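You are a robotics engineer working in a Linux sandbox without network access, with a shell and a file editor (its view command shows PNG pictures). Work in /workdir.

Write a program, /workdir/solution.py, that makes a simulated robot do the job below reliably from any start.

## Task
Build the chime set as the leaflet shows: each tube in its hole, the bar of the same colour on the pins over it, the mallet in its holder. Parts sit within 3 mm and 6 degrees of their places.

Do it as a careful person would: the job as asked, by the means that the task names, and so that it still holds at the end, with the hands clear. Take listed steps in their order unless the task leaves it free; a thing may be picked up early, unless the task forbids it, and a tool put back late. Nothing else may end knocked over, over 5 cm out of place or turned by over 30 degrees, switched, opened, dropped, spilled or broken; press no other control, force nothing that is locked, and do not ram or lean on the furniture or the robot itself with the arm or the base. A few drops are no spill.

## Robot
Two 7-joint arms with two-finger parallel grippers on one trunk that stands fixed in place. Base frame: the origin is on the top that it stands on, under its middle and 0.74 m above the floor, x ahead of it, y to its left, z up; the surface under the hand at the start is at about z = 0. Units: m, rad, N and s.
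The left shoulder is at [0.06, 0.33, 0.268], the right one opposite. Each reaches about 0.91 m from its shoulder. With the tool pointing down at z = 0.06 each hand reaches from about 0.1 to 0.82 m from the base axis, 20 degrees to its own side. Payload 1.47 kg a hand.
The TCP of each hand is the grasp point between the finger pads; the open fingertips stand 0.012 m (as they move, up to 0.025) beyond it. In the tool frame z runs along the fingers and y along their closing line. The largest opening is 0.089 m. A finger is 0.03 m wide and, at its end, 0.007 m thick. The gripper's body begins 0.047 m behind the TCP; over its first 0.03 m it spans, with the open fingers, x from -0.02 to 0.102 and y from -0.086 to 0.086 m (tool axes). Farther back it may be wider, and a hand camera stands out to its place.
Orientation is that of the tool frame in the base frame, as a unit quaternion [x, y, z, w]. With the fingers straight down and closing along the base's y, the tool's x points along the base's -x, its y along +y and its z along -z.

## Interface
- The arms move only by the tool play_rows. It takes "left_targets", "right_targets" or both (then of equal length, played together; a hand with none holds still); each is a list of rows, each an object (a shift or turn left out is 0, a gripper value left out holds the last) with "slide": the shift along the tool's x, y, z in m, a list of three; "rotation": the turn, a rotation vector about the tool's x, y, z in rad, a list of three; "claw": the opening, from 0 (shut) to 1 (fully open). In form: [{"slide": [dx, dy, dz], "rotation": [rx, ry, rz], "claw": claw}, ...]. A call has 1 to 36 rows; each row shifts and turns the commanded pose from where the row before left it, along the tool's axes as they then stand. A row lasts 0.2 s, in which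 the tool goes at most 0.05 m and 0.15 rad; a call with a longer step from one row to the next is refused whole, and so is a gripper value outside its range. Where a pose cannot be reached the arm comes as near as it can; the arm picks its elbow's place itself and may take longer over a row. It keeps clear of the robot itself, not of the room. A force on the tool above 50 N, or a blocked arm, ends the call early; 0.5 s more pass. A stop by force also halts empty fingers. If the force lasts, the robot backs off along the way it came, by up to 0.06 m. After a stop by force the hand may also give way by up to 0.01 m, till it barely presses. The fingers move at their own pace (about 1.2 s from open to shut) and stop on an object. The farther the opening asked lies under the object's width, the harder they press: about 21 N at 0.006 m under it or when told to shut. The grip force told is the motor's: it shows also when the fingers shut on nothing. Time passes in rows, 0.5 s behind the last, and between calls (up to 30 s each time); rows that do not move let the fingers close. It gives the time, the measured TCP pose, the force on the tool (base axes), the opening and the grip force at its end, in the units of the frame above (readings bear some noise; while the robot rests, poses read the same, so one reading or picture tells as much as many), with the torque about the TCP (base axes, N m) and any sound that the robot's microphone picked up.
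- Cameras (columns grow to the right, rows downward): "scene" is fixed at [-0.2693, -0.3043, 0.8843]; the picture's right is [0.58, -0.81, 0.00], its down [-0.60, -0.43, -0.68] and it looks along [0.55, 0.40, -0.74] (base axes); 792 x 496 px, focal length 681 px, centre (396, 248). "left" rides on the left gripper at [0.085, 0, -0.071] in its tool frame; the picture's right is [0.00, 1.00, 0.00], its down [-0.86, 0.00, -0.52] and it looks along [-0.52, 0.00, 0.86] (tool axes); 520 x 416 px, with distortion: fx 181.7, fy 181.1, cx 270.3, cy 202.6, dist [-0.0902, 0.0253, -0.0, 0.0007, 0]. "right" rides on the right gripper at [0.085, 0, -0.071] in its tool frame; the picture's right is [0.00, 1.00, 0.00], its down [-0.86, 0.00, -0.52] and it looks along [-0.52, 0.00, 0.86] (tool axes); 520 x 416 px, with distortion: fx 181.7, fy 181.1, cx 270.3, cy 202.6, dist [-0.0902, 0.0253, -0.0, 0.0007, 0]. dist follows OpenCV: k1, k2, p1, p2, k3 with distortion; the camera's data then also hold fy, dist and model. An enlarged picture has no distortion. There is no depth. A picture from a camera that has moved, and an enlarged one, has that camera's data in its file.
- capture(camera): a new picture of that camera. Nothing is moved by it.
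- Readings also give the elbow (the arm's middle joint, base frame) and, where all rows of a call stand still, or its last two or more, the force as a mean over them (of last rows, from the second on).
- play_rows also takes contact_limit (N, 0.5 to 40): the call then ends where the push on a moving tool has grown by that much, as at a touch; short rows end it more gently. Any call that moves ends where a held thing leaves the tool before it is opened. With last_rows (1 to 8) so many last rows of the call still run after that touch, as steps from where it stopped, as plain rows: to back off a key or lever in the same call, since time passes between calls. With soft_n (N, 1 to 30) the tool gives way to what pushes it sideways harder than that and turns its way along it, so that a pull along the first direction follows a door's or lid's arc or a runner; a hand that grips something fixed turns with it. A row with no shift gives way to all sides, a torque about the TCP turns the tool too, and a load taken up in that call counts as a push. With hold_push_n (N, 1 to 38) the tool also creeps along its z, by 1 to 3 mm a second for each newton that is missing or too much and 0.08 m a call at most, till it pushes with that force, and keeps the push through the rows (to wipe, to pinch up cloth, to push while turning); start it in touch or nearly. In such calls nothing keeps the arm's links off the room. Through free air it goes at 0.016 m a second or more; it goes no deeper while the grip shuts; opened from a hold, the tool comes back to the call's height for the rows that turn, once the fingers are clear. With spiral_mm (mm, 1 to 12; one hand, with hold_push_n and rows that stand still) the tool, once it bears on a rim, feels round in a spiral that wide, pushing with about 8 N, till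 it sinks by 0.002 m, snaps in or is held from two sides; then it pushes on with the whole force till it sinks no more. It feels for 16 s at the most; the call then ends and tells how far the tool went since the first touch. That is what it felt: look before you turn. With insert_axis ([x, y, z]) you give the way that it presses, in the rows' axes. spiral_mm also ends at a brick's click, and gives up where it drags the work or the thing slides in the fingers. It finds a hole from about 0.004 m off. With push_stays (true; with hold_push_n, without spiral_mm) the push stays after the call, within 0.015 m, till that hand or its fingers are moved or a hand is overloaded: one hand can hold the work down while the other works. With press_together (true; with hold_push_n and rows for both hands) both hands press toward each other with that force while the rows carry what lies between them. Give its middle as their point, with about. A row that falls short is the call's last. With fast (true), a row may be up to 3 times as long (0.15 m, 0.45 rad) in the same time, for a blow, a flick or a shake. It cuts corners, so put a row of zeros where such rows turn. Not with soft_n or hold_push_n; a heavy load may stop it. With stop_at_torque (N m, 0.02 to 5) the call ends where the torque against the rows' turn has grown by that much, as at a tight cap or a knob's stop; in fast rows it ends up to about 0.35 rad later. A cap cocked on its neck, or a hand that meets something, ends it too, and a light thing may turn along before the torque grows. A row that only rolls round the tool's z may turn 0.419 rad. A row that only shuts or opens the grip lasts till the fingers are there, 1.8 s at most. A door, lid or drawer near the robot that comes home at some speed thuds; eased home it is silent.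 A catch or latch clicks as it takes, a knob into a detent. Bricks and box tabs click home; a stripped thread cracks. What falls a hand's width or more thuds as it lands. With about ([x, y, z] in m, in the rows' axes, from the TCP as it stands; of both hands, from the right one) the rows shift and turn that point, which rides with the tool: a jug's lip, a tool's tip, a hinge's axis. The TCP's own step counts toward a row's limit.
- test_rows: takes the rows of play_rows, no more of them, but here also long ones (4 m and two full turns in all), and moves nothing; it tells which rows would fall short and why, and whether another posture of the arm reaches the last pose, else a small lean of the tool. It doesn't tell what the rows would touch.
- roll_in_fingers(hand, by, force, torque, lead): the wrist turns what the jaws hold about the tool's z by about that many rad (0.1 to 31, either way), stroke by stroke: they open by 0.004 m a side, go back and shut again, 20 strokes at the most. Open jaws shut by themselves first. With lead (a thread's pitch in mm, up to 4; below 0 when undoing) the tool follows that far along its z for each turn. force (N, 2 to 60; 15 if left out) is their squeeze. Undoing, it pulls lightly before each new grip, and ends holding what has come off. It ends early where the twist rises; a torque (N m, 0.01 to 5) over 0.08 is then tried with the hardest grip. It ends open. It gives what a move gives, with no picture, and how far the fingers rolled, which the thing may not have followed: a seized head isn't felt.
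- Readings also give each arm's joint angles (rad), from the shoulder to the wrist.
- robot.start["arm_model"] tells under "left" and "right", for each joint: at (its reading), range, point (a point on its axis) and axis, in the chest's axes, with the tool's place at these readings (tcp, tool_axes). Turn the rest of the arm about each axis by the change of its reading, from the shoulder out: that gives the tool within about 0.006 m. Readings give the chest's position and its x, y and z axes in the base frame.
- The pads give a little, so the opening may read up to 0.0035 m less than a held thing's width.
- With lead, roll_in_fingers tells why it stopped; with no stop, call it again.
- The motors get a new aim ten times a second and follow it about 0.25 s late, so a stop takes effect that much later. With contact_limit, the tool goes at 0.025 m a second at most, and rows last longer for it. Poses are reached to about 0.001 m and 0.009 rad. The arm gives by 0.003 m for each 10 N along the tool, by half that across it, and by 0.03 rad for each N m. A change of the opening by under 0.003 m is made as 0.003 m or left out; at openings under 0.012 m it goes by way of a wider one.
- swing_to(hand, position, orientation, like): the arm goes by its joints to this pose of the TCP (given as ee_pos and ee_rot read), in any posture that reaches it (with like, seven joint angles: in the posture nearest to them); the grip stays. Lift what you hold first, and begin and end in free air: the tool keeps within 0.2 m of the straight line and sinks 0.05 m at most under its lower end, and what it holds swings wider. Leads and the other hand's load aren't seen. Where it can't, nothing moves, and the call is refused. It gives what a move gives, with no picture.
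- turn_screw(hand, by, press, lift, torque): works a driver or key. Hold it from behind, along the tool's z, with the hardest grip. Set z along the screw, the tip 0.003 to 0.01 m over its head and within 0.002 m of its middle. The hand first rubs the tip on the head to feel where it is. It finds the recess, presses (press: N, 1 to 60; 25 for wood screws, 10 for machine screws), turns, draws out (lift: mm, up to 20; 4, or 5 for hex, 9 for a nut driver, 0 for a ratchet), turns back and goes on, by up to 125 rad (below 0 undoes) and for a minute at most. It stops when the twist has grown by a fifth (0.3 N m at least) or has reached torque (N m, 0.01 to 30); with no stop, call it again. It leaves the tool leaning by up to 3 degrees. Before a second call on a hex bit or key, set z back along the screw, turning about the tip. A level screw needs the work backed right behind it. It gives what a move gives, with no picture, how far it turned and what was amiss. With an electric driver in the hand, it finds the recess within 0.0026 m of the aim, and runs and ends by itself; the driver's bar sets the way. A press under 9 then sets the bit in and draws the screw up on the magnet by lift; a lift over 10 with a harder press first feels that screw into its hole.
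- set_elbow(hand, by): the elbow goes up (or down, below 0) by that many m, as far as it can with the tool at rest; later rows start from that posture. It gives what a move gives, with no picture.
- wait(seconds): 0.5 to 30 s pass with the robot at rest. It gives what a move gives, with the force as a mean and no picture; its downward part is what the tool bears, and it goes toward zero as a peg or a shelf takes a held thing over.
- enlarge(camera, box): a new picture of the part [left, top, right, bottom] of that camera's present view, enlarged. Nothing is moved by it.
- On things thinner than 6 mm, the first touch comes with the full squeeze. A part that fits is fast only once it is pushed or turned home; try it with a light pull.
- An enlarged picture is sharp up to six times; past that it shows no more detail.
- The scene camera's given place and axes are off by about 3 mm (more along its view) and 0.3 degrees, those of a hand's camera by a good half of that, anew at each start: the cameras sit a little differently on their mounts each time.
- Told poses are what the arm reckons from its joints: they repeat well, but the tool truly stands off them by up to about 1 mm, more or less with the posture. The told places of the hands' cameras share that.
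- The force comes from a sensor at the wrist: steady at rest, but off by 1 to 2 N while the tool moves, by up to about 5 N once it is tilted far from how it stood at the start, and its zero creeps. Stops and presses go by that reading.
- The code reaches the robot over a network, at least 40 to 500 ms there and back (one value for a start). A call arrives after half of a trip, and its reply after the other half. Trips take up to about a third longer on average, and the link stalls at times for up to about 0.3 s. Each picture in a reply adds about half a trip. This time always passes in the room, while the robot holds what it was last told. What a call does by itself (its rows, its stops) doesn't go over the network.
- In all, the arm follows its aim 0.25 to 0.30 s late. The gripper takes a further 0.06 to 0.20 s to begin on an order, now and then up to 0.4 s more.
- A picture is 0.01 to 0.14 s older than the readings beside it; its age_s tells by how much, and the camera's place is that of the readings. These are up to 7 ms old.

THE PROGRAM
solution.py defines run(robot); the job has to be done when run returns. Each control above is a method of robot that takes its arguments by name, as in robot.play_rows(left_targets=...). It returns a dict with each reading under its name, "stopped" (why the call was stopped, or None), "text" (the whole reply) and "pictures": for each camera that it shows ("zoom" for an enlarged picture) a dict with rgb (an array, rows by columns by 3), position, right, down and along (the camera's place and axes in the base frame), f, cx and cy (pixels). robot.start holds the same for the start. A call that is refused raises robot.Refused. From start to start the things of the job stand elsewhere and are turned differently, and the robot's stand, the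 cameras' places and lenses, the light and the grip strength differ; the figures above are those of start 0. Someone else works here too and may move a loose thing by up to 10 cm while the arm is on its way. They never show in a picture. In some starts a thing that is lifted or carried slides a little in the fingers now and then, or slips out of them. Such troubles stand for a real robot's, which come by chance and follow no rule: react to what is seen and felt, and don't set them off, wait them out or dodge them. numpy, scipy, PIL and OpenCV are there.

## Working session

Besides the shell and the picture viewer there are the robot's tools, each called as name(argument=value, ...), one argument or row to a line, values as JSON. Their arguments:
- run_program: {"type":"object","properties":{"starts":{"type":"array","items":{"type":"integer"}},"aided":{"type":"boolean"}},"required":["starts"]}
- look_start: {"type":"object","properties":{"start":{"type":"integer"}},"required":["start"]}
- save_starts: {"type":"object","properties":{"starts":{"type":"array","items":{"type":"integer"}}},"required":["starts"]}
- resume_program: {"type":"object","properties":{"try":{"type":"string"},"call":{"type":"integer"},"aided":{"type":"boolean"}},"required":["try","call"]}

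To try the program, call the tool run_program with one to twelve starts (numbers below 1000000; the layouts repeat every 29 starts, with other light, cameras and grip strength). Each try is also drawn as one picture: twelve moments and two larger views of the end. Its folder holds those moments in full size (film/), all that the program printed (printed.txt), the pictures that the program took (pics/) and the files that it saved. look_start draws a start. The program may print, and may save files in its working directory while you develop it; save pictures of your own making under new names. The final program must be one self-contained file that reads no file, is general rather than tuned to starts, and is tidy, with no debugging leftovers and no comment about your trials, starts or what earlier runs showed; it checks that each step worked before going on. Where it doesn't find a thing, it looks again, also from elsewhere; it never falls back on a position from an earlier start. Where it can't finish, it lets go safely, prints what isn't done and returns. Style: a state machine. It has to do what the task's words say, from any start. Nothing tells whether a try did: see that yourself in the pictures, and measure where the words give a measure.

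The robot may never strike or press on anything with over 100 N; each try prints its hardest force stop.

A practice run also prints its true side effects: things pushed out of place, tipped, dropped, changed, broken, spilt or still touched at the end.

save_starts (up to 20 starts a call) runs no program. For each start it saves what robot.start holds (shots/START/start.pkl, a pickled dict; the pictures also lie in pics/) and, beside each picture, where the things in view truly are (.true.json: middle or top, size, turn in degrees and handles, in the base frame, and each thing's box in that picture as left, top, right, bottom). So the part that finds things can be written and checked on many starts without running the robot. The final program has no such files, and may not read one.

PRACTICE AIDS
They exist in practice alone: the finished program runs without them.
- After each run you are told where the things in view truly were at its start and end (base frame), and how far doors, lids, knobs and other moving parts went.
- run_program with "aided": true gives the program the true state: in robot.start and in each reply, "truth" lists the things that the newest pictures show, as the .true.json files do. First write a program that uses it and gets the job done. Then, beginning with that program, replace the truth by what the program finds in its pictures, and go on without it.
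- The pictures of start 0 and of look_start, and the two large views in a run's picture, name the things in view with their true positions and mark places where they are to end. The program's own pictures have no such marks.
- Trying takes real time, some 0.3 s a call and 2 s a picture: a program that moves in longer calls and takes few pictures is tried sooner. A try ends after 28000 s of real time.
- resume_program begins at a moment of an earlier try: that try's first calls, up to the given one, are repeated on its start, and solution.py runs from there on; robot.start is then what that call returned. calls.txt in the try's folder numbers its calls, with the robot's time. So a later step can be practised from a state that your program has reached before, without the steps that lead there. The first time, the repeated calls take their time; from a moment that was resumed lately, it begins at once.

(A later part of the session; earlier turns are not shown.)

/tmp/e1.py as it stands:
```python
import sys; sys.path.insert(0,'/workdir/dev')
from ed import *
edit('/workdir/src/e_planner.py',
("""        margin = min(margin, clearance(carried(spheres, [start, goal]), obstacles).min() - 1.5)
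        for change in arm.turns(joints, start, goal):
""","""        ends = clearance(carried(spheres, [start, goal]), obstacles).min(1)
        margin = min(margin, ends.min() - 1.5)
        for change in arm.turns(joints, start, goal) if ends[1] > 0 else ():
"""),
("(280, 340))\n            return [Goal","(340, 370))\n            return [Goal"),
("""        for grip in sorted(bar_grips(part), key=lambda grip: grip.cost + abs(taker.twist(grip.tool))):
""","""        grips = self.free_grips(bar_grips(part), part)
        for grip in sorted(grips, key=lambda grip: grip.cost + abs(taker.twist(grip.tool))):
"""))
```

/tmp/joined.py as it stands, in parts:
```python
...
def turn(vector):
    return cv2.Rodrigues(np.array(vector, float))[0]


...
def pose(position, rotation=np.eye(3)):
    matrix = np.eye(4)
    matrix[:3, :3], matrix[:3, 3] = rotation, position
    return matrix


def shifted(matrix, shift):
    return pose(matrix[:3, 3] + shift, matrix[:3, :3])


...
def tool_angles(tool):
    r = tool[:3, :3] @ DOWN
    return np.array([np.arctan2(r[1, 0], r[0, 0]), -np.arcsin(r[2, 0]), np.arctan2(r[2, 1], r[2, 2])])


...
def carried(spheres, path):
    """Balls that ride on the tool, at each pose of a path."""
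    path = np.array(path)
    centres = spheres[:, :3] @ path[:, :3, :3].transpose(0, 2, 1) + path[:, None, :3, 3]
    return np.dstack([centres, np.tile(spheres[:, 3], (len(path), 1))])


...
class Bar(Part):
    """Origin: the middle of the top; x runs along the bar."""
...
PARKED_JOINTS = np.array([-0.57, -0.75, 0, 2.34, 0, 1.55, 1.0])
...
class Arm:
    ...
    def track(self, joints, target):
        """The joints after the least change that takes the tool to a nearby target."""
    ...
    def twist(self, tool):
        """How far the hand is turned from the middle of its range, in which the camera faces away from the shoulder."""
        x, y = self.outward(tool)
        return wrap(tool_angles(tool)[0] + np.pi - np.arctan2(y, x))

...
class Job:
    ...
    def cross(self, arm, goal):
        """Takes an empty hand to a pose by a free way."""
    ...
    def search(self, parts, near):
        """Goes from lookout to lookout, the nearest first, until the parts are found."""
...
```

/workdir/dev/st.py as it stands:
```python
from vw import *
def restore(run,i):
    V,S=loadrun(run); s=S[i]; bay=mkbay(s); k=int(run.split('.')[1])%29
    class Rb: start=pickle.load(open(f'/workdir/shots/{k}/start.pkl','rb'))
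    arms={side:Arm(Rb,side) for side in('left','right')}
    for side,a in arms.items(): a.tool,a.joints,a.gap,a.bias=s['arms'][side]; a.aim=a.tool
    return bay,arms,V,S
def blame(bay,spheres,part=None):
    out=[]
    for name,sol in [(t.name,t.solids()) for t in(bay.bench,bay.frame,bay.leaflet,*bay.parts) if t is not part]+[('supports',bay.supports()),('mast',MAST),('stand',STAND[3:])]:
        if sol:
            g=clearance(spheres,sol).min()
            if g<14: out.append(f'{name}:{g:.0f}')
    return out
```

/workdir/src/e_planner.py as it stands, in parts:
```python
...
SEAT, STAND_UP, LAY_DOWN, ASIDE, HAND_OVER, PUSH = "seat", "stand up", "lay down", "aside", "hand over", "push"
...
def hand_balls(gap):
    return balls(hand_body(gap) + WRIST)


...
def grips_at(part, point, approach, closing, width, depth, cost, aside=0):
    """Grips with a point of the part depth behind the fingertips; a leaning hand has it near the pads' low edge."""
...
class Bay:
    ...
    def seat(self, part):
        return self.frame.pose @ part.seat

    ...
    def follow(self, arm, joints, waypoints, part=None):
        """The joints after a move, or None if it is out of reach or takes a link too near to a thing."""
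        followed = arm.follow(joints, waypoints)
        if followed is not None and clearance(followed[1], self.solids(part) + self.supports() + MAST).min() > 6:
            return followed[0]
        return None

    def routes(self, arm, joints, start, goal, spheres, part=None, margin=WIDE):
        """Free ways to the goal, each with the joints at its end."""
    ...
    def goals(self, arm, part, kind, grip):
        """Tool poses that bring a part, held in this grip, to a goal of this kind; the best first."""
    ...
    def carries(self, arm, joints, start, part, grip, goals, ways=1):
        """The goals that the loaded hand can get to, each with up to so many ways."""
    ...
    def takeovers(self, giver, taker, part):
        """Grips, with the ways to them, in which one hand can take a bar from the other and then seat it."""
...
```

```bash
cd /workdir/dev && sed -i "s#'/workdir/src/e_planner.py'#'src/e_planner.py'#" /tmp/e1.py && python3 /tmp/e1.py && cd .. && ./mk.sh && cd dev && cat > ho.py <<'EOF'
from st import *
import time, multiprocessing as mp
def one(a):
    run,i,side,n,off,slant=a
    bay,arms=CACHE[run]
    giver=arms[side]; taker=arms['right' if side=='left' else 'left']
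    for arm in arms.values():
        arm.joints=PARKED_JOINTS.copy()
        for _ in range(6): arm.joints=arm.track(arm.joints,arm.parking)
        arm.tool=arm.aim=arm.parking; arm.gap=38
    bar=bay.bars[n]; bar.pose=shifted(bay.seat(bar),28*Z)
    o={'0':0,'20':20,'-20':-20,'42':42,'-42':-42,'e':bar.length/2+4,'-e':-bar.length/2-4}[off]
    across=np.cross(Z,bar.pose[:3,0]); L=turn(slant*across)
    g=min((grips_at(bar,bar.foot/2+o*X,L@-Z,s*L@across,26,5,0)[0] for s in(1,-1)),key=lambda g:abs(giver.twist(g.tool)))
    r=next(bay.routes(giver,giver.joints,giver.tool,g.tool,hand_balls(26),bar),None)
    if r is None: return a,'unreachable'
    giver.joints,giver.tool=r[1],g.tool; giver.gap=26
    g=g._replace(held=g.held@Bar.over); bar.pose=g.tool@g.held
    c=next(bay.carries(giver,giver.joints,giver.tool,bar,g,bay.goals(giver,bar,HAND_OVER,g),3),None)
    if c is None: return a,'NO CARRY'
    goal,route=c; giver.joints=bay.follow(giver,giver.joints,[giver.tool]+route,bar); giver.tool=goal.tool; bar.pose=goal.tool@g.held
    for k,(t,route) in enumerate(itertools.islice(bay.takeovers(giver,taker,bar),12)):
        if route:
            q=bay.follow(taker,taker.joints,[taker.tool]+route+[t.tool],bar)
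            return a,f'giver {goal.tool[:3,3].round()} q{giver.joints.round(1)} taker#{k} {t.tool[:3,3].round()} {np.degrees(tool_angles(t.tool)).round()} q{None if q is None else q.round(1)} {blame(bay,carried(hand_balls(38),[t.tool])[0],bar)}'
    return a,'NO TAKEOVER %s'%goal.tool[:3,3]
RUNS=(('36.235',13),('36.231',10))
CACHE={run:restore(run,i)[:2] for run,i in RUNS}
jobs=[(run,i,s,2,o,sl) for run,i in RUNS for s in('left','right') for o in('0','42','-42','e','-e') for sl in(0,0.5,-0.5)]
with mp.Pool(2) as p:
    for a,r in p.imap(one,jobs): print(a[0],a[2],a[4],a[5],r)
EOF
time python3 ho.py
```

```text
1946 solution.py
36.235 left 0 0 giver [262.  22. 340.] q[ 0.5 -0.8 -0.1  3.   1.8  1.1 -0.6] taker#0 [304. -18. 340.] [180.  -0. -90.] q[ 1.  -0.7 -0.5  2.8  1.7  0.9 -0.8] []
36.235 left 0 0.5 giver [262.  22. 340.] q[ 0.3 -0.8  0.1  3.   1.8  1.3 -0.6] taker#0 [234. -38. 340.] [-166.    0.  -90.] q[ 0.9 -0.8 -0.6  2.9  1.4  1.1 -0.6] []
36.235 left 0 -0.5 giver [262.  22. 340.] q[ 0.9 -0.9 -0.4  2.9  1.7  0.9 -0.7] taker#0 [208.   7. 340.] [-43.  -0.  90.] qNone []
36.235 left 42 0 giver [262.  22. 340.] q[ 0.5 -0.8 -0.1  3.   1.8  1.1 -0.6] taker#0 [220. -18. 340.] [180.  -0. -90.] q[ 0.8 -1.  -0.1  3.1  1.8  0.9 -0.6] []
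36.235 left 42 0.5 unreachable
36.235 left 42 -0.5 giver [262.  22. 340.] q[ 1.  -0.9 -0.4  2.9  1.7  0.8 -0.7] taker#0 [208.   7. 340.] [-43.  -0.  90.] qNone []
36.235 left -42 0 giver [262.  22. 340.] q[ 0.5 -0.8 -0.1  3.   1.8  1.2 -0.6] taker#0 [304. -18. 340.] [180.  -0. -90.] q[ 1.  -0.7 -0.5  2.8  1.7  0.9 -0.8] []
36.235 left -42 0.5 giver [262.  22. 340.] q[ 0.3 -0.8  0.1  3.   1.8  1.3 -0.6] taker#4 [303.   2. 340.] [180.   0. -90.] q[ 1.  -0.6 -0.5  2.8  1.8  1.  -0.8] []
36.235 left -42 -0.5 giver [262.  22. 340.] q[ 0.8 -0.8 -0.3  3.   1.8  1.  -0.7] taker#0 [290. -38. 340.] [166.  -0. -90.] q[ 0.8 -1.  -0.2  3.   2.   0.7 -0.8] []
36.235 left e 0 unreachable
36.235 left e 0.5 unreachable
36.235 left e -0.5 giver [262.  22. 340.] q[ 1.  -0.9 -0.5  2.9  1.7  0.8 -0.7] taker#1 [179.  23. 340.] [-43.  -0.  90.] qNone []
36.235 left -e 0 giver [262.  22. 340.] q[ 0.4 -0.8 -0.   3.   1.8  1.2 -0.6] taker#0 [336. -18. 340.] [180.  -0. -90.] q[ 1.  -0.6 -0.6  2.7  1.6  1.  -0.8] []
36.235 left -e 0.5 giver [262.  22. 340.] q[ 0.3 -0.8  0.1  3.   1.8  1.3 -0.6] taker#0 [331.  17. 340.] [180.   0. -90.] q[ 1.  -0.5 -0.5  2.7  1.8  1.  -0.8] []
36.235 left -e -0.5 NO CARRY
36.235 right 0 0 giver [262. -22. 340.] q[ 0.5 -0.8 -0.   3.   1.8  1.2 -0.6] taker#0 [304.  18. 340.] [-180.    0.   90.] q[ 1.  -0.7 -0.5  2.8  1.7  0.9 -0.8] []
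36.235 right 0 0.5 giver [262. -22. 340.] q[ 0.1 -0.8  0.2  3.   1.9  1.4 -0.6] taker#0 [234.  38. 340.] [166.  -0.  90.] q[ 0.9 -0.8 -0.6  2.9  1.4  1.1 -0.6] []
36.235 right 0 -0.5 unreachable
36.235 right 42 0 giver [290. -22. 340.] q[-1.4  1.6  1.6  2.9 -1.   0.   1. ] taker#0 [248.  18. 340.] [-180.    0.   90.] q[ 0.9 -0.9 -0.3  3.   1.8  0.9 -0.7] []
36.235 right 42 0.5 unreachable
36.235 right 42 -0.5 giver [262. -22. 340.] q[ 0.8 -0.8 -0.3  3.   1.8  1.  -0.7] taker#0 [208.  -7. 340.] [ 43.   0. -90.] qNone []
36.235 right -42 0 giver [262. -22. 340.] q[ 0.5 -0.8 -0.   3.   1.8  1.2 -0.6] taker#0 [304.  18. 340.] [-180.    0.   90.] q[ 1.  -0.7 -0.5  2.8  1.7  0.9 -0.8] []
36.235 right -42 0.5 giver [262. -22. 340.] q[ 0.1 -0.9  0.2  3.   1.9  1.4 -0.6] taker#0 [308.  -2. 340.] [166.  -0.  90.] q[ 1.  -0.4 -0.7  2.6  1.5  1.3 -0.7] ['leaflet:13']
36.235 right -42 -0.5 unreachable
36.235 right e 0 unreachable
36.235 right e 0.5 unreachable
36.235 right e -0.5 giver [262. -22. 340.] q[ 0.8 -0.9 -0.3  3.   1.7  1.  -0.7] taker#1 [179. -23. 340.] [ 43.   0. -90.] qNone []
36.235 right -e 0 giver [262. -22. 340.] q[ 0.4 -0.8  0.   3.   1.8  1.2 -0.6] taker#0 [336.  18. 340.] [-180.    0.   90.] q[ 1.  -0.6 -0.6  2.7  1.6  1.  -0.8] []
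36.235 right -e 0.5 giver [262. -22. 340.] q[ 0.1 -0.9  0.2  3.   1.9  1.4 -0.6] taker#0 [331. -17. 340.] [-180.   -0.   90.] q[ 1.  -0.5 -0.5  2.7  1.8  1.  -0.8] []
36.235 right -e -0.5 NO CARRY
36.231 left 0 0 giver [262.  22. 340.] q[ 0.6 -0.8 -0.1  3.   1.8  1.1 -0.6] taker#0 [304. -18. 340.] [-180.    0.  -90.] q[ 1.  -0.7 -0.5  2.8  1.7  0.9 -0.8] []
36.231 left 0 0.5 giver [262.  22. 340.] q[ 0.3 -0.8  0.1  3.   1.8  1.3 -0.6] taker#0 [234. -38. 340.] [-166.    0.  -90.] q[ 0.9 -0.8 -0.6  2.9  1.4  1.1 -0.6] []
36.231 left 0 -0.5 giver [262.  22. 340.] q[ 1.  -0.9 -0.5  2.9  1.7  0.8 -0.7] taker#0 [208.   7. 340.] [-43.  -0.  90.] qNone []
36.231 left 42 0 giver [262.  22. 340.] q[ 0.5 -0.8 -0.1  3.   1.8  1.1 -0.6] taker#0 [220. -18. 340.] [-180.    0.  -90.] q[ 0.8 -1.  -0.1  3.1  1.8  0.9 -0.6] []
36.231 left 42 0.5 unreachable
36.231 left 42 -0.5 giver [262.  22. 340.] q[ 1.1 -0.9 -0.5  2.9  1.7  0.7 -0.7] taker#0 [208.   7. 340.] [-43.  -0.  90.] qNone []
36.231 left -42 0 giver [262.  22. 340.] q[ 0.5 -0.8 -0.1  3.   1.8  1.1 -0.6] taker#0 [304. -18. 340.] [-180.    0.  -90.] q[ 1.  -0.7 -0.5  2.8  1.7  0.9 -0.8] []
36.231 left -42 0.5 giver [262.  22. 340.] q[ 0.3 -0.8  0.1  3.   1.8  1.3 -0.6] taker#0 [308.   2. 340.] [-166.    0.  -90.] q[ 1.  -0.4 -0.7  2.6  1.5  1.3 -0.7] []
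36.231 left -42 -0.5 giver [262.  22. 340.] q[ 1.  -0.9 -0.4  2.9  1.7  0.8 -0.7] taker#0 [290. -38. 340.] [166.  -0. -90.] q[ 0.8 -1.  -0.2  3.   2.   0.7 -0.8] []
36.231 left e 0 unreachable
36.231 left e 0.5 unreachable
36.231 left e -0.5 giver [262.  22. 340.] q[ 1.1 -0.9 -0.5  2.9  1.7  0.8 -0.7] taker#1 [179.  23. 340.] [-43.  -0.  90.] qNone []
36.231 left -e 0 giver [262.  22. 340.] q[ 0.5 -0.8 -0.1  3.   1.8  1.2 -0.6] taker#0 [337. -18. 340.] [-180.    0.  -90.] q[ 1.  -0.6 -0.6  2.7  1.6  1.  -0.8] []
36.231 left -e 0.5 giver [262.  22. 340.] q[ 0.3 -0.8  0.1  3.   1.8  1.3 -0.6] taker#0 [336.  18. 340.] [-166.    0.  -90.] q[ 1.  -0.3 -0.6  2.5  1.6  1.4 -0.7] []
36.231 left -e -0.5 giver [262.  22. 340.] q[ 0.8 -0.9 -0.3  2.9  1.7  0.9 -0.7] taker#1 [319. -53. 340.] [166.  -0. -90.] q[ 0.9 -0.9 -0.5  2.9  1.9  0.6 -0.8] []
36.231 right 0 0 giver [290. -22. 370.] q[-1.4  1.6  1.8  2.9 -0.7  0.   0.9] taker#0 [332.  18. 370.] [180.  -0.  90.] q[ 0.8 -0.6 -0.4  2.7  1.6  1.  -0.7] []
36.231 right 0 0.5 giver [262. -22. 340.] q[ 0.1 -0.9  0.3  3.   1.9  1.5 -0.6] taker#1 [234.  38. 340.] [166.  -0.  90.] q[ 0.9 -0.8 -0.6  2.9  1.4  1.1 -0.6] []
36.231 right 0 -0.5 unreachable
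36.231 right 42 0 NO CARRY
36.231 right 42 0.5 unreachable
36.231 right 42 -0.5 giver [262. -22. 340.] q[ 0.7 -0.8 -0.2  3.   1.8  1.  -0.7] taker#0 [208.  -7. 340.] [ 43.   0. -90.] qNone []
36.231 right -42 0 giver [290. -22. 370.] q[-1.4  1.6  1.8  2.9 -0.8  0.   1. ] taker#0 [332.  18. 370.] [180.  -0.  90.] q[ 0.8 -0.6 -0.4  2.7  1.6  1.  -0.7] []
36.231 right -42 0.5 giver [262. -22. 340.] q[ 0.1 -0.9  0.3  3.   1.9  1.5 -0.6] taker#1 [308.  -2. 340.] [166.  -0.  90.] q[ 1.  -0.4 -0.7  2.6  1.5  1.3 -0.7] []
36.231 right -42 -0.5 unreachable
36.231 right e 0 unreachable
36.231 right e 0.5 unreachable
36.231 right e -0.5 giver [262. -22. 340.] q[ 0.7 -0.8 -0.2  3.   1.8  1.  -0.7] taker#1 [179. -23. 340.] [ 43.   0. -90.] qNone []
36.231 right -e 0 giver [262. -22. 340.] q[ 0.5 -0.8 -0.   3.   1.8  1.2 -0.6] taker#0 [337.  18. 340.] [180.  -0.  90.] q[ 1.  -0.6 -0.6  2.7  1.6  1.  -0.8] []
36.231 right -e 0.5 giver [262. -22. 340.] q[ 0.1 -0.9  0.3  3.   1.9  1.4 -0.6] taker#0 [336. -18. 340.] [166.  -0.  90.] q[ 1.  -0.3 -0.6  2.5  1.6  1.4 -0.7] []
36.231 right -e -0.5 unreachable
real	0m28.221s
user	0m53.356s
sys	0m1.973s
```

```bash
cd /workdir && cat > /tmp/forces.py <<'EOF'
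import re,glob,sys,numpy as np
for f in sorted(sum((glob.glob(f'/workdir/runs/{r}_start*/log.txt') for r in sys.argv[1:]),[])):
    st=''
    for n,l in enumerate(open(f)):
        m=re.match(r'\[.*?\] ([A-Z_]+) (.*)',l)
        if m: st=m[1]+' '+m[2]
        m=re.search(r'play .* F\[(.*?)\]',l)
        if m:
            F=np.array(m[1].split(),float)
            if np.linalg.norm(F)>9: print(f[14:26],n+1,st,'|',l[12:150].strip())
EOF
python3 /tmp/forces.py 029 030 031 032 034 035 036 | grep -v "036_start235.*HAND_OVER" | cut -c1-210
```

```text
030_start112 388 CARRY yellow tube | play left n16  -> [ 216.1 -143.2   65.5] [89.6 34.  -0.2] gap28.8 F[-1.5  4.3 11.8] q[ 2.   0.3 -0.7  2.4  1.8  0.3 -1.9]
030_start112 390 ALIGN yellow tube | play left n1  -> [ 216.  -141.2   62.1] [90.5 33.5  0.1] gap28.8 F[-0.2 10.  17.2] q[ 2.   0.3 -0.7  2.4  1.8  0.3 -1.9]
030_start112 394 ALIGN yellow tube | play left n1  -> [ 215.  -141.7   58.8] [90.5 33.2 -0.4] gap28.8 F[ 1.3  9.3 14.6] q[ 2.   0.3 -0.7  2.4  1.8  0.3 -1.9]
031_start137 213 CARRY yellow tube | play right n20  -> [ 225.  -215.5   92.6] [117.8 -62.1   2.9] gap28.4 F[-5.2 -1.2 48.4] q[ 1.3 -0.4 -1.6  2.8  0.5  1.2  0.6]
031_start137 215 ALIGN yellow tube | play right n1  -> [ 229.9 -216.6   88.5] [120.  -61.1  -0.4] gap4.0 F[ 4.3  1.1 25.7] q[ 1.2 -0.4 -1.5  2.8  0.5  1.1  0.5]
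```

```bash
cd /workdir && sed -n 195,232p runs/031_start137/log.txt | cut -c1-240; echo; sed -n 372,402p runs/030_start112/log.txt | cut -c1-240; diff <(sed -n '/^def hand_body/,/return solids/p' runs/031_start137/solution.py) <(sed -n '/^def hand_body/,/return solids/p' solution.py);  diff <(sed -n '/^class Bench/,/^class Part/p' runs/031_start137/solution.py) <(sed -n '/^class Bench/,/^class Part/p' solution.py); diff <(grep "^WRIST\|^FOREARM" -A1 runs/031_start137/solution.py) <(grep "^WRIST\|^FOREARM" -A1 solution.py)
```

```text
[ 327  243]     NOT ALLOWED right [ 222.9 -245.6   69.4] [120 -60   0] right hand would fall short: row 2, 3, 4, 5, 6, 7, 8, 9 (row 2: the arm would meet the robot's body; short by 0.066 m and 0.0 rad; another posture of the arm reaches the
[ 330  243]     NOT ALLOWED right [ 249.8 -142.6   70.8] [-90  52   0] right hand would fall short: row 3, 4, 5, 6, 7, 8, 9, 10, 11 (row 3: the arm would meet the robot's body; short by 0.007 m and 0.07 rad; another posture of the arm reach
[ 333  243]     NOT ALLOWED right [ 222.8 -175.3   70.8] [-60  52   0] right hand would fall short: row 3, 4, 5, 6, 7, 8, 9, 10, 11 (row 3: the arm would meet the robot's body; short by 0.007 m and 0.07 rad; another posture of the arm reach
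[ 341  255]     play right n19  -> [ 277.9 -478.1  341.1] [89.6 -0.2  0.1] gap38.5 F[-0.6  0.4 -0.5] q[-0.1 -0.8 -0.3  2.3 -0.2  1.6  1.3] 
[ 348  255]     NOT ALLOWED left [ 270.8 -118.3   70.8] [150  52   0] left hand would fall short: row 5, 6, 7, 8, 9, 10, 11, 12, 13, 14 (row 5: the arm would meet the other arm; short by 0.098 m and 0.646 rad; another posture of the arm rea
[ 351  255]     NOT ALLOWED right [ 224.  -177.3   75.2] [120 -45   0] right hand would fall short: row 7, 8, 9, 10 (row 7: the arm would meet the robot's body; short by 0.045 m and 0.0 rad; another posture of the arm reaches the last pose)
[ 354  255]     NOT ALLOWED right [ 223.9 -212.3   75.2] [120 -45   0] right hand would fall short: row 7, 8, 9, 10 (row 7: the arm would meet the robot's body; short by 0.045 m and 0.0 rad; another posture of the arm reaches the last pose)
[ 356  255]   plan yellow tube right stand up at[ 130.7 -210.    36.9] [-169   24   25] w30/42 c4.7 m12 40.4s
[ 356  255] APPROACH yellow tube
[ 361  265]     play right n24  -> [ 103.7 -190.4   85.9] [-169.    24.1   25.2] gap42.5 F[-0.8  0.3  0.2] q[ 1.1 -0.7  0.8  3.   0.1  1.1  1.5] 
[ 362  265]     fit v42 yellow tube q0.91 n75 [ 124.2 -218.4   15.8] z[-57.2   1.2   3.2] yaw-1.2 d[-0.9  0.4 -0. ]
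[ 362  265] GRASP yellow tube
[ 363  267]     play right n2  -> [ 115.9 -199.    60.6] [-169.2   24.5   24.9] gap42.5 F[-0.8 -0.1  0.3] q[ 1.3 -0.6  0.6  3.1 -0.1  1.   1.7] 
[ 365  269]     play right n6 6 -> [ 127.8 -209.2   39.4] [-169.2   24.5   24.9] gap42.5 F[-0.5  0.1  0.3] q[ 1.3 -0.5  0.5  3.1 -0.2  0.9  1.8] 
[ 366  270]     play right n1 6 -> [ 130.2 -209.4   36.9] [-168.7   24.4   24.8] gap42.5 F[-0.9  0.1  0.2] q[ 1.3 -0.5  0.5  3.1 -0.3  0.9  1.8] 
[ 368  272]     play right n1  -> [ 130.2 -209.4   37.2] [-168.7   24.5   24.8] gap29.2 F[-0.5  0.   1.5] q[ 1.3 -0.5  0.5  3.1 -0.3  0.9  1.8] 
[ 370  273]     play right n4  -> [ 116.1 -199.7   69.9] [-169.2   24.4   24.7] gap29.2 F[-0.4  0.   0. ] q[ 1.4 -0.6  0.5  3.1 -0.2  1.1  1.8] 
[ 370  273] CARRY yellow tube
[ 379  279]     play right n20  -> [ 225.  -215.5   92.6] [117.8 -62.1   2.9] gap28.4 F[-5.2 -1.2 48.4] q[ 1.3 -0.4 -1.6  2.8  0.5  1.2  0.6] 
[ 379  279] ALIGN yellow tube
[ 382  280]     play right n1  -> [ 229.9 -216.6   88.5] [120.  -61.1  -0.4] gap4.0 F[ 4.3  1.1 25.7] q[ 1.2 -0.4 -1.5  2.8  0.5  1.1  0.5] 
[ 382  280] RECOVER yellow tube
[ 387  283]     play right n1  -> [ 229.5 -216.9   89.4] [119.9 -61.1  -0.3] gap29.9 F[-0.1 -0.7  0.5] q[ 1.2 -0.4 -1.5  2.8  0.5  1.1  0.5] 
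[ 387  283]   HUNT yellow tube [ 229.9 -216.6   88.5]
[ 392  287]     play right n16  -> [ 230.5 -263.3  294.2] [90.   0.7 -0.4] gap29.9 F[-0.3  0.  -0.1] q[ 0.3 -1.1  0.1  2.6  0.   1.6  1.9] 
[ 397  292]     play right n14  -> [ 275.2 -325.9  299.3] [-179.7   -0.     0.1] gap29.9 F[-0.1  0.1  0. ] q[ 0.8 -1.1 -0.4  2.5 -0.4  1.7  0.5] 
[ 402  296]     play right n8  -> [ 275.4 -107.2  299.9] [-179.9   -0.3   -0. ] gap29.9 F[-0.6  0.1 -0.3] q[ 1.  -0.6 -0.2  2.4 -0.1  1.4  0.9] 
[ 408  301]     play right n14  -> [ 234.5 -167.1  300.4] [-90.3  -0.   -0.2] gap29.9 F[-0.1  0.2  0. ] q[ 1.4 -0.9 -0.4  2.5 -0.3  1.6 -0.4] 
[ 409  301]     fit v43 yellow tube q0.00 n0 None 
[ 424  301]     fit v43 yellow tube q0.88 n418 [ 202.1 -211.6   70.3] z[-0.3  0.1 57.3] yaw-102.9 
[ 434  317]     play right n5  -> [ 234.5 -161.9  300.4] [-90.3  -0.   -0.2] gap29.9 F[-0.4  0.1 -0.1] q[ 1.4 -0.9 -0.4  2.5 -0.3  1.6 -0.4] 
[ 439  322]     play right n16  -> [ 274.5 -101.8  300.5] [179.9   0.1   0.2] gap29.9 F[-0.1  0.  -0.1] q[ 1.  -0.6 -0.2  2.4 -0.1  1.4  0.9] 
[ 443  326]     play right n10  -> [ 274.7 -321.9  299.1] [180.    0.2  -0.1] gap29.9 F[-0.4  0.2  0.1] q[ 0.8 -1.1 -0.4  2.5 -0.4  1.6  0.6] 
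[ 448  330]     play right n14  -> [ 234.9 -261.7  299.4] [89.9 -0.2 -0.2] gap29.9 F[-0.5  0.6 -0.1] q[ 0.3 -1.1  0.   2.6  0.   1.6  1.9] 
[ 449  330]     fit v47 yellow tube q0.93 n416 [ 202.3 -211.6   70.3] z[ 0.  -0.1 57.3] yaw-102.9 d[0.2 0.  0. ]
[ 458  330]     fit v47 yellow tube q0.94 n416 [ 202.3 -211.6   70.3] z[ 0.1 -0.1 57.3] yaw0.0 
[ 458  330]     fit v47 yellow tube q0.94 n416 [ 202.2 -211.6   70.2] z[ 0.  -0.1 57.3] yaw0.0 d[0.2 0.2 0.2]
[ 458  330]   VERIFY v47 n4 yellow tube q0.94 0

[1063  486]     NOT ALLOWED left [ 214.  -147.3   44.4] [90 11  0] left hand would fall short: row 6, 7, 8, 9, 10, 11, 12, 13, 14, 15 (row 6: the arm would meet the other arm; short by 0.218 m and 0.0 rad; another posture of the arm reaches
[1067  486]     NOT ALLOWED left [ 214.  -144.7   44.3] [90 26  0] left hand would fall short: row 6, 7, 8, 9, 10, 11, 12, 13 (row 6: the arm would meet the other arm; short by 0.121 m and 0.0 rad; another posture of the arm reaches the las
[1070  486]     NOT ALLOWED right [ 214.  -147.2   44.4] [90 11  0] right hand would fall short: row 6 (row 6: joint 4 at its end (1 is at the shoulder); short by 0.01 m and 0.0 rad; another posture of the arm reaches the last pose)
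[1074  486]     NOT ALLOWED right [ 214.  -146.    44.4] [90 18  0] right hand would fall short: row 11, 12, 13 (row 11: joint 2, 4 at its end (1 is at the shoulder); short by 0.011 m and 0.524 rad; another posture of the arm reaches the la
[1076  486]     NOT ALLOWED right [ 214.  -148.4   44.5] [-90  -3   0] right hand would fall short: row 4 (row 4: the arm would meet the robot's body; short by 0.007 m and 0.0 rad; another posture of the arm reaches the last pose)
[1077  486]   plan yellow tube left lay down at[ 137.  -249.7   32.1] [ 0 33  0] w30/42 c1.2 m12 100.6s
[1077  486] APPROACH yellow tube
[1084  532]     play left n46  -> [ 168.9 -249.2   81.5] [-0.  33.6 -0.1] gap42.1 F[ 0.3  0.2 -0.2] q[ 1.6  0.8 -0.6  1.4  0.9  1.4 -2.4] 
[1085  532]     fit v50 yellow tube q0.95 n77 [ 126.4 -250.1   15.8] z[-57.2  -0.3   3.1] yaw0.3 d[ 1.1 -0.4 -0. ]
[1085  532] GRASP yellow tube
[1085  533]     play left n2  -> [ 153.1 -249.7   57.5] [ 0.3 33.2  0.3] gap42.1 F[0.6 0.6 0. ] q[ 1.6  0.8 -0.6  1.5  1.   1.4 -2.4] 
[1087  535]     play left n6 6 -> [ 139.3 -250.    33.6] [ 0.3 33.2  0.3] gap42.1 F[ 1.   0.5 -0.5] q[ 1.6  0.9 -0.5  1.5  1.   1.3 -2.4] 
[1088  536]     play left n1 6 -> [ 137.8 -249.7   32.4] [ 0.5 32.9 -0.2] gap42.1 F[ 0.8  0.4 -0.3] q[ 1.6  0.9 -0.6  1.5  1.   1.3 -2.4] 
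[1089  538]     play left n1  -> [ 137.4 -250.    32.1] [ 0.6 32.9 -0.1] gap30.4 F[ 0.3  0.  -0.3] q[ 1.6  0.9 -0.6  1.5  1.   1.3 -2.4] 
[1091  539]     play left n4  -> [ 152.  -249.7   65.3] [-0.1 33.7 -0.3] gap29.9 F[-3.2  1.7  0.7] q[ 1.6  0.8 -0.6  1.5  1.   1.4 -2.4] 
[1091  539] CARRY yellow tube
[1097  544]     play left n16  -> [ 216.1 -143.2   65.5] [89.6 34.  -0.2] gap28.8 F[-1.5  4.3 11.8] q[ 2.   0.3 -0.7  2.4  1.8  0.3 -1.9] 
[1097  544] ALIGN yellow tube
[1099  545]     play left n1  -> [ 216.  -141.2   62.1] [90.5 33.5  0.1] gap28.8 F[-0.2 10.  17.2] q[ 2.   0.3 -0.7  2.4  1.8  0.3 -1.9] 
[1100  545]     fit v51 yellow tube q0.23 n92 [ 217.4 -155.2   43.5] z[  0.4 -56.8   7.5] yaw90.0 d[ 1.3 -2.3 -2.4]
[1100  545]     fit v51 yellow tube q0.47 n50 [ 215.4 -152.8   24.4] z[  0.5 -54.  -19.2] yaw-89.4 
[1100  545] ALIGN yellow tube
[1103  547]     play left n1  -> [ 215.  -141.7   58.8] [90.5 33.2 -0.4] gap28.8 F[ 1.3  9.3 14.6] q[ 2.   0.3 -0.7  2.4  1.8  0.3 -1.9] 
[1104  547]     fit v52 yellow tube q0.31 n57 [ 214.3 -156.1   37.3] z[  0.5 -57.2  -2.6] yaw-95.8 d[-0.9 -2.8 -5.2]
[1105  547]     fit v52 yellow tube q0.57 n71 [ 215.2 -151.6   16. ] z[  0.6 -57.2   2.5] yaw97.7 
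[1105  547] CARRY yellow tube
[1108  550]     play left n3  -> [ 211.  -148.    79.7] [89.7 33.5  0.3] gap28.8 F[ 0.1  0.2 -0.9] q[ 2.   0.3 -0.7  2.4  1.7  0.3 -1.8] 
[1108  550] ALIGN yellow tube
[1109  550]     play left n1  -> [ 214.2 -144.    86. ] [90.  33.9 -0.2] gap28.8 F[ 0.1  0.3 -0.8] q[ 2.   0.2 -0.7  2.4  1.7  0.3 -1.8] 
[1110  550]     fit v53 yellow tube q0.50 n75 [ 214.5 -153.    40.4] z[  0.4 -57.1   4.4] yaw91.8 d[ 0.2  1.4 -2.9]
[1111  550]     fit v53 yellow tube q0.60 n70 [ 214.2 -154.    44.1] z[  0.1 -57.3   1.5] yaw95.1 
```

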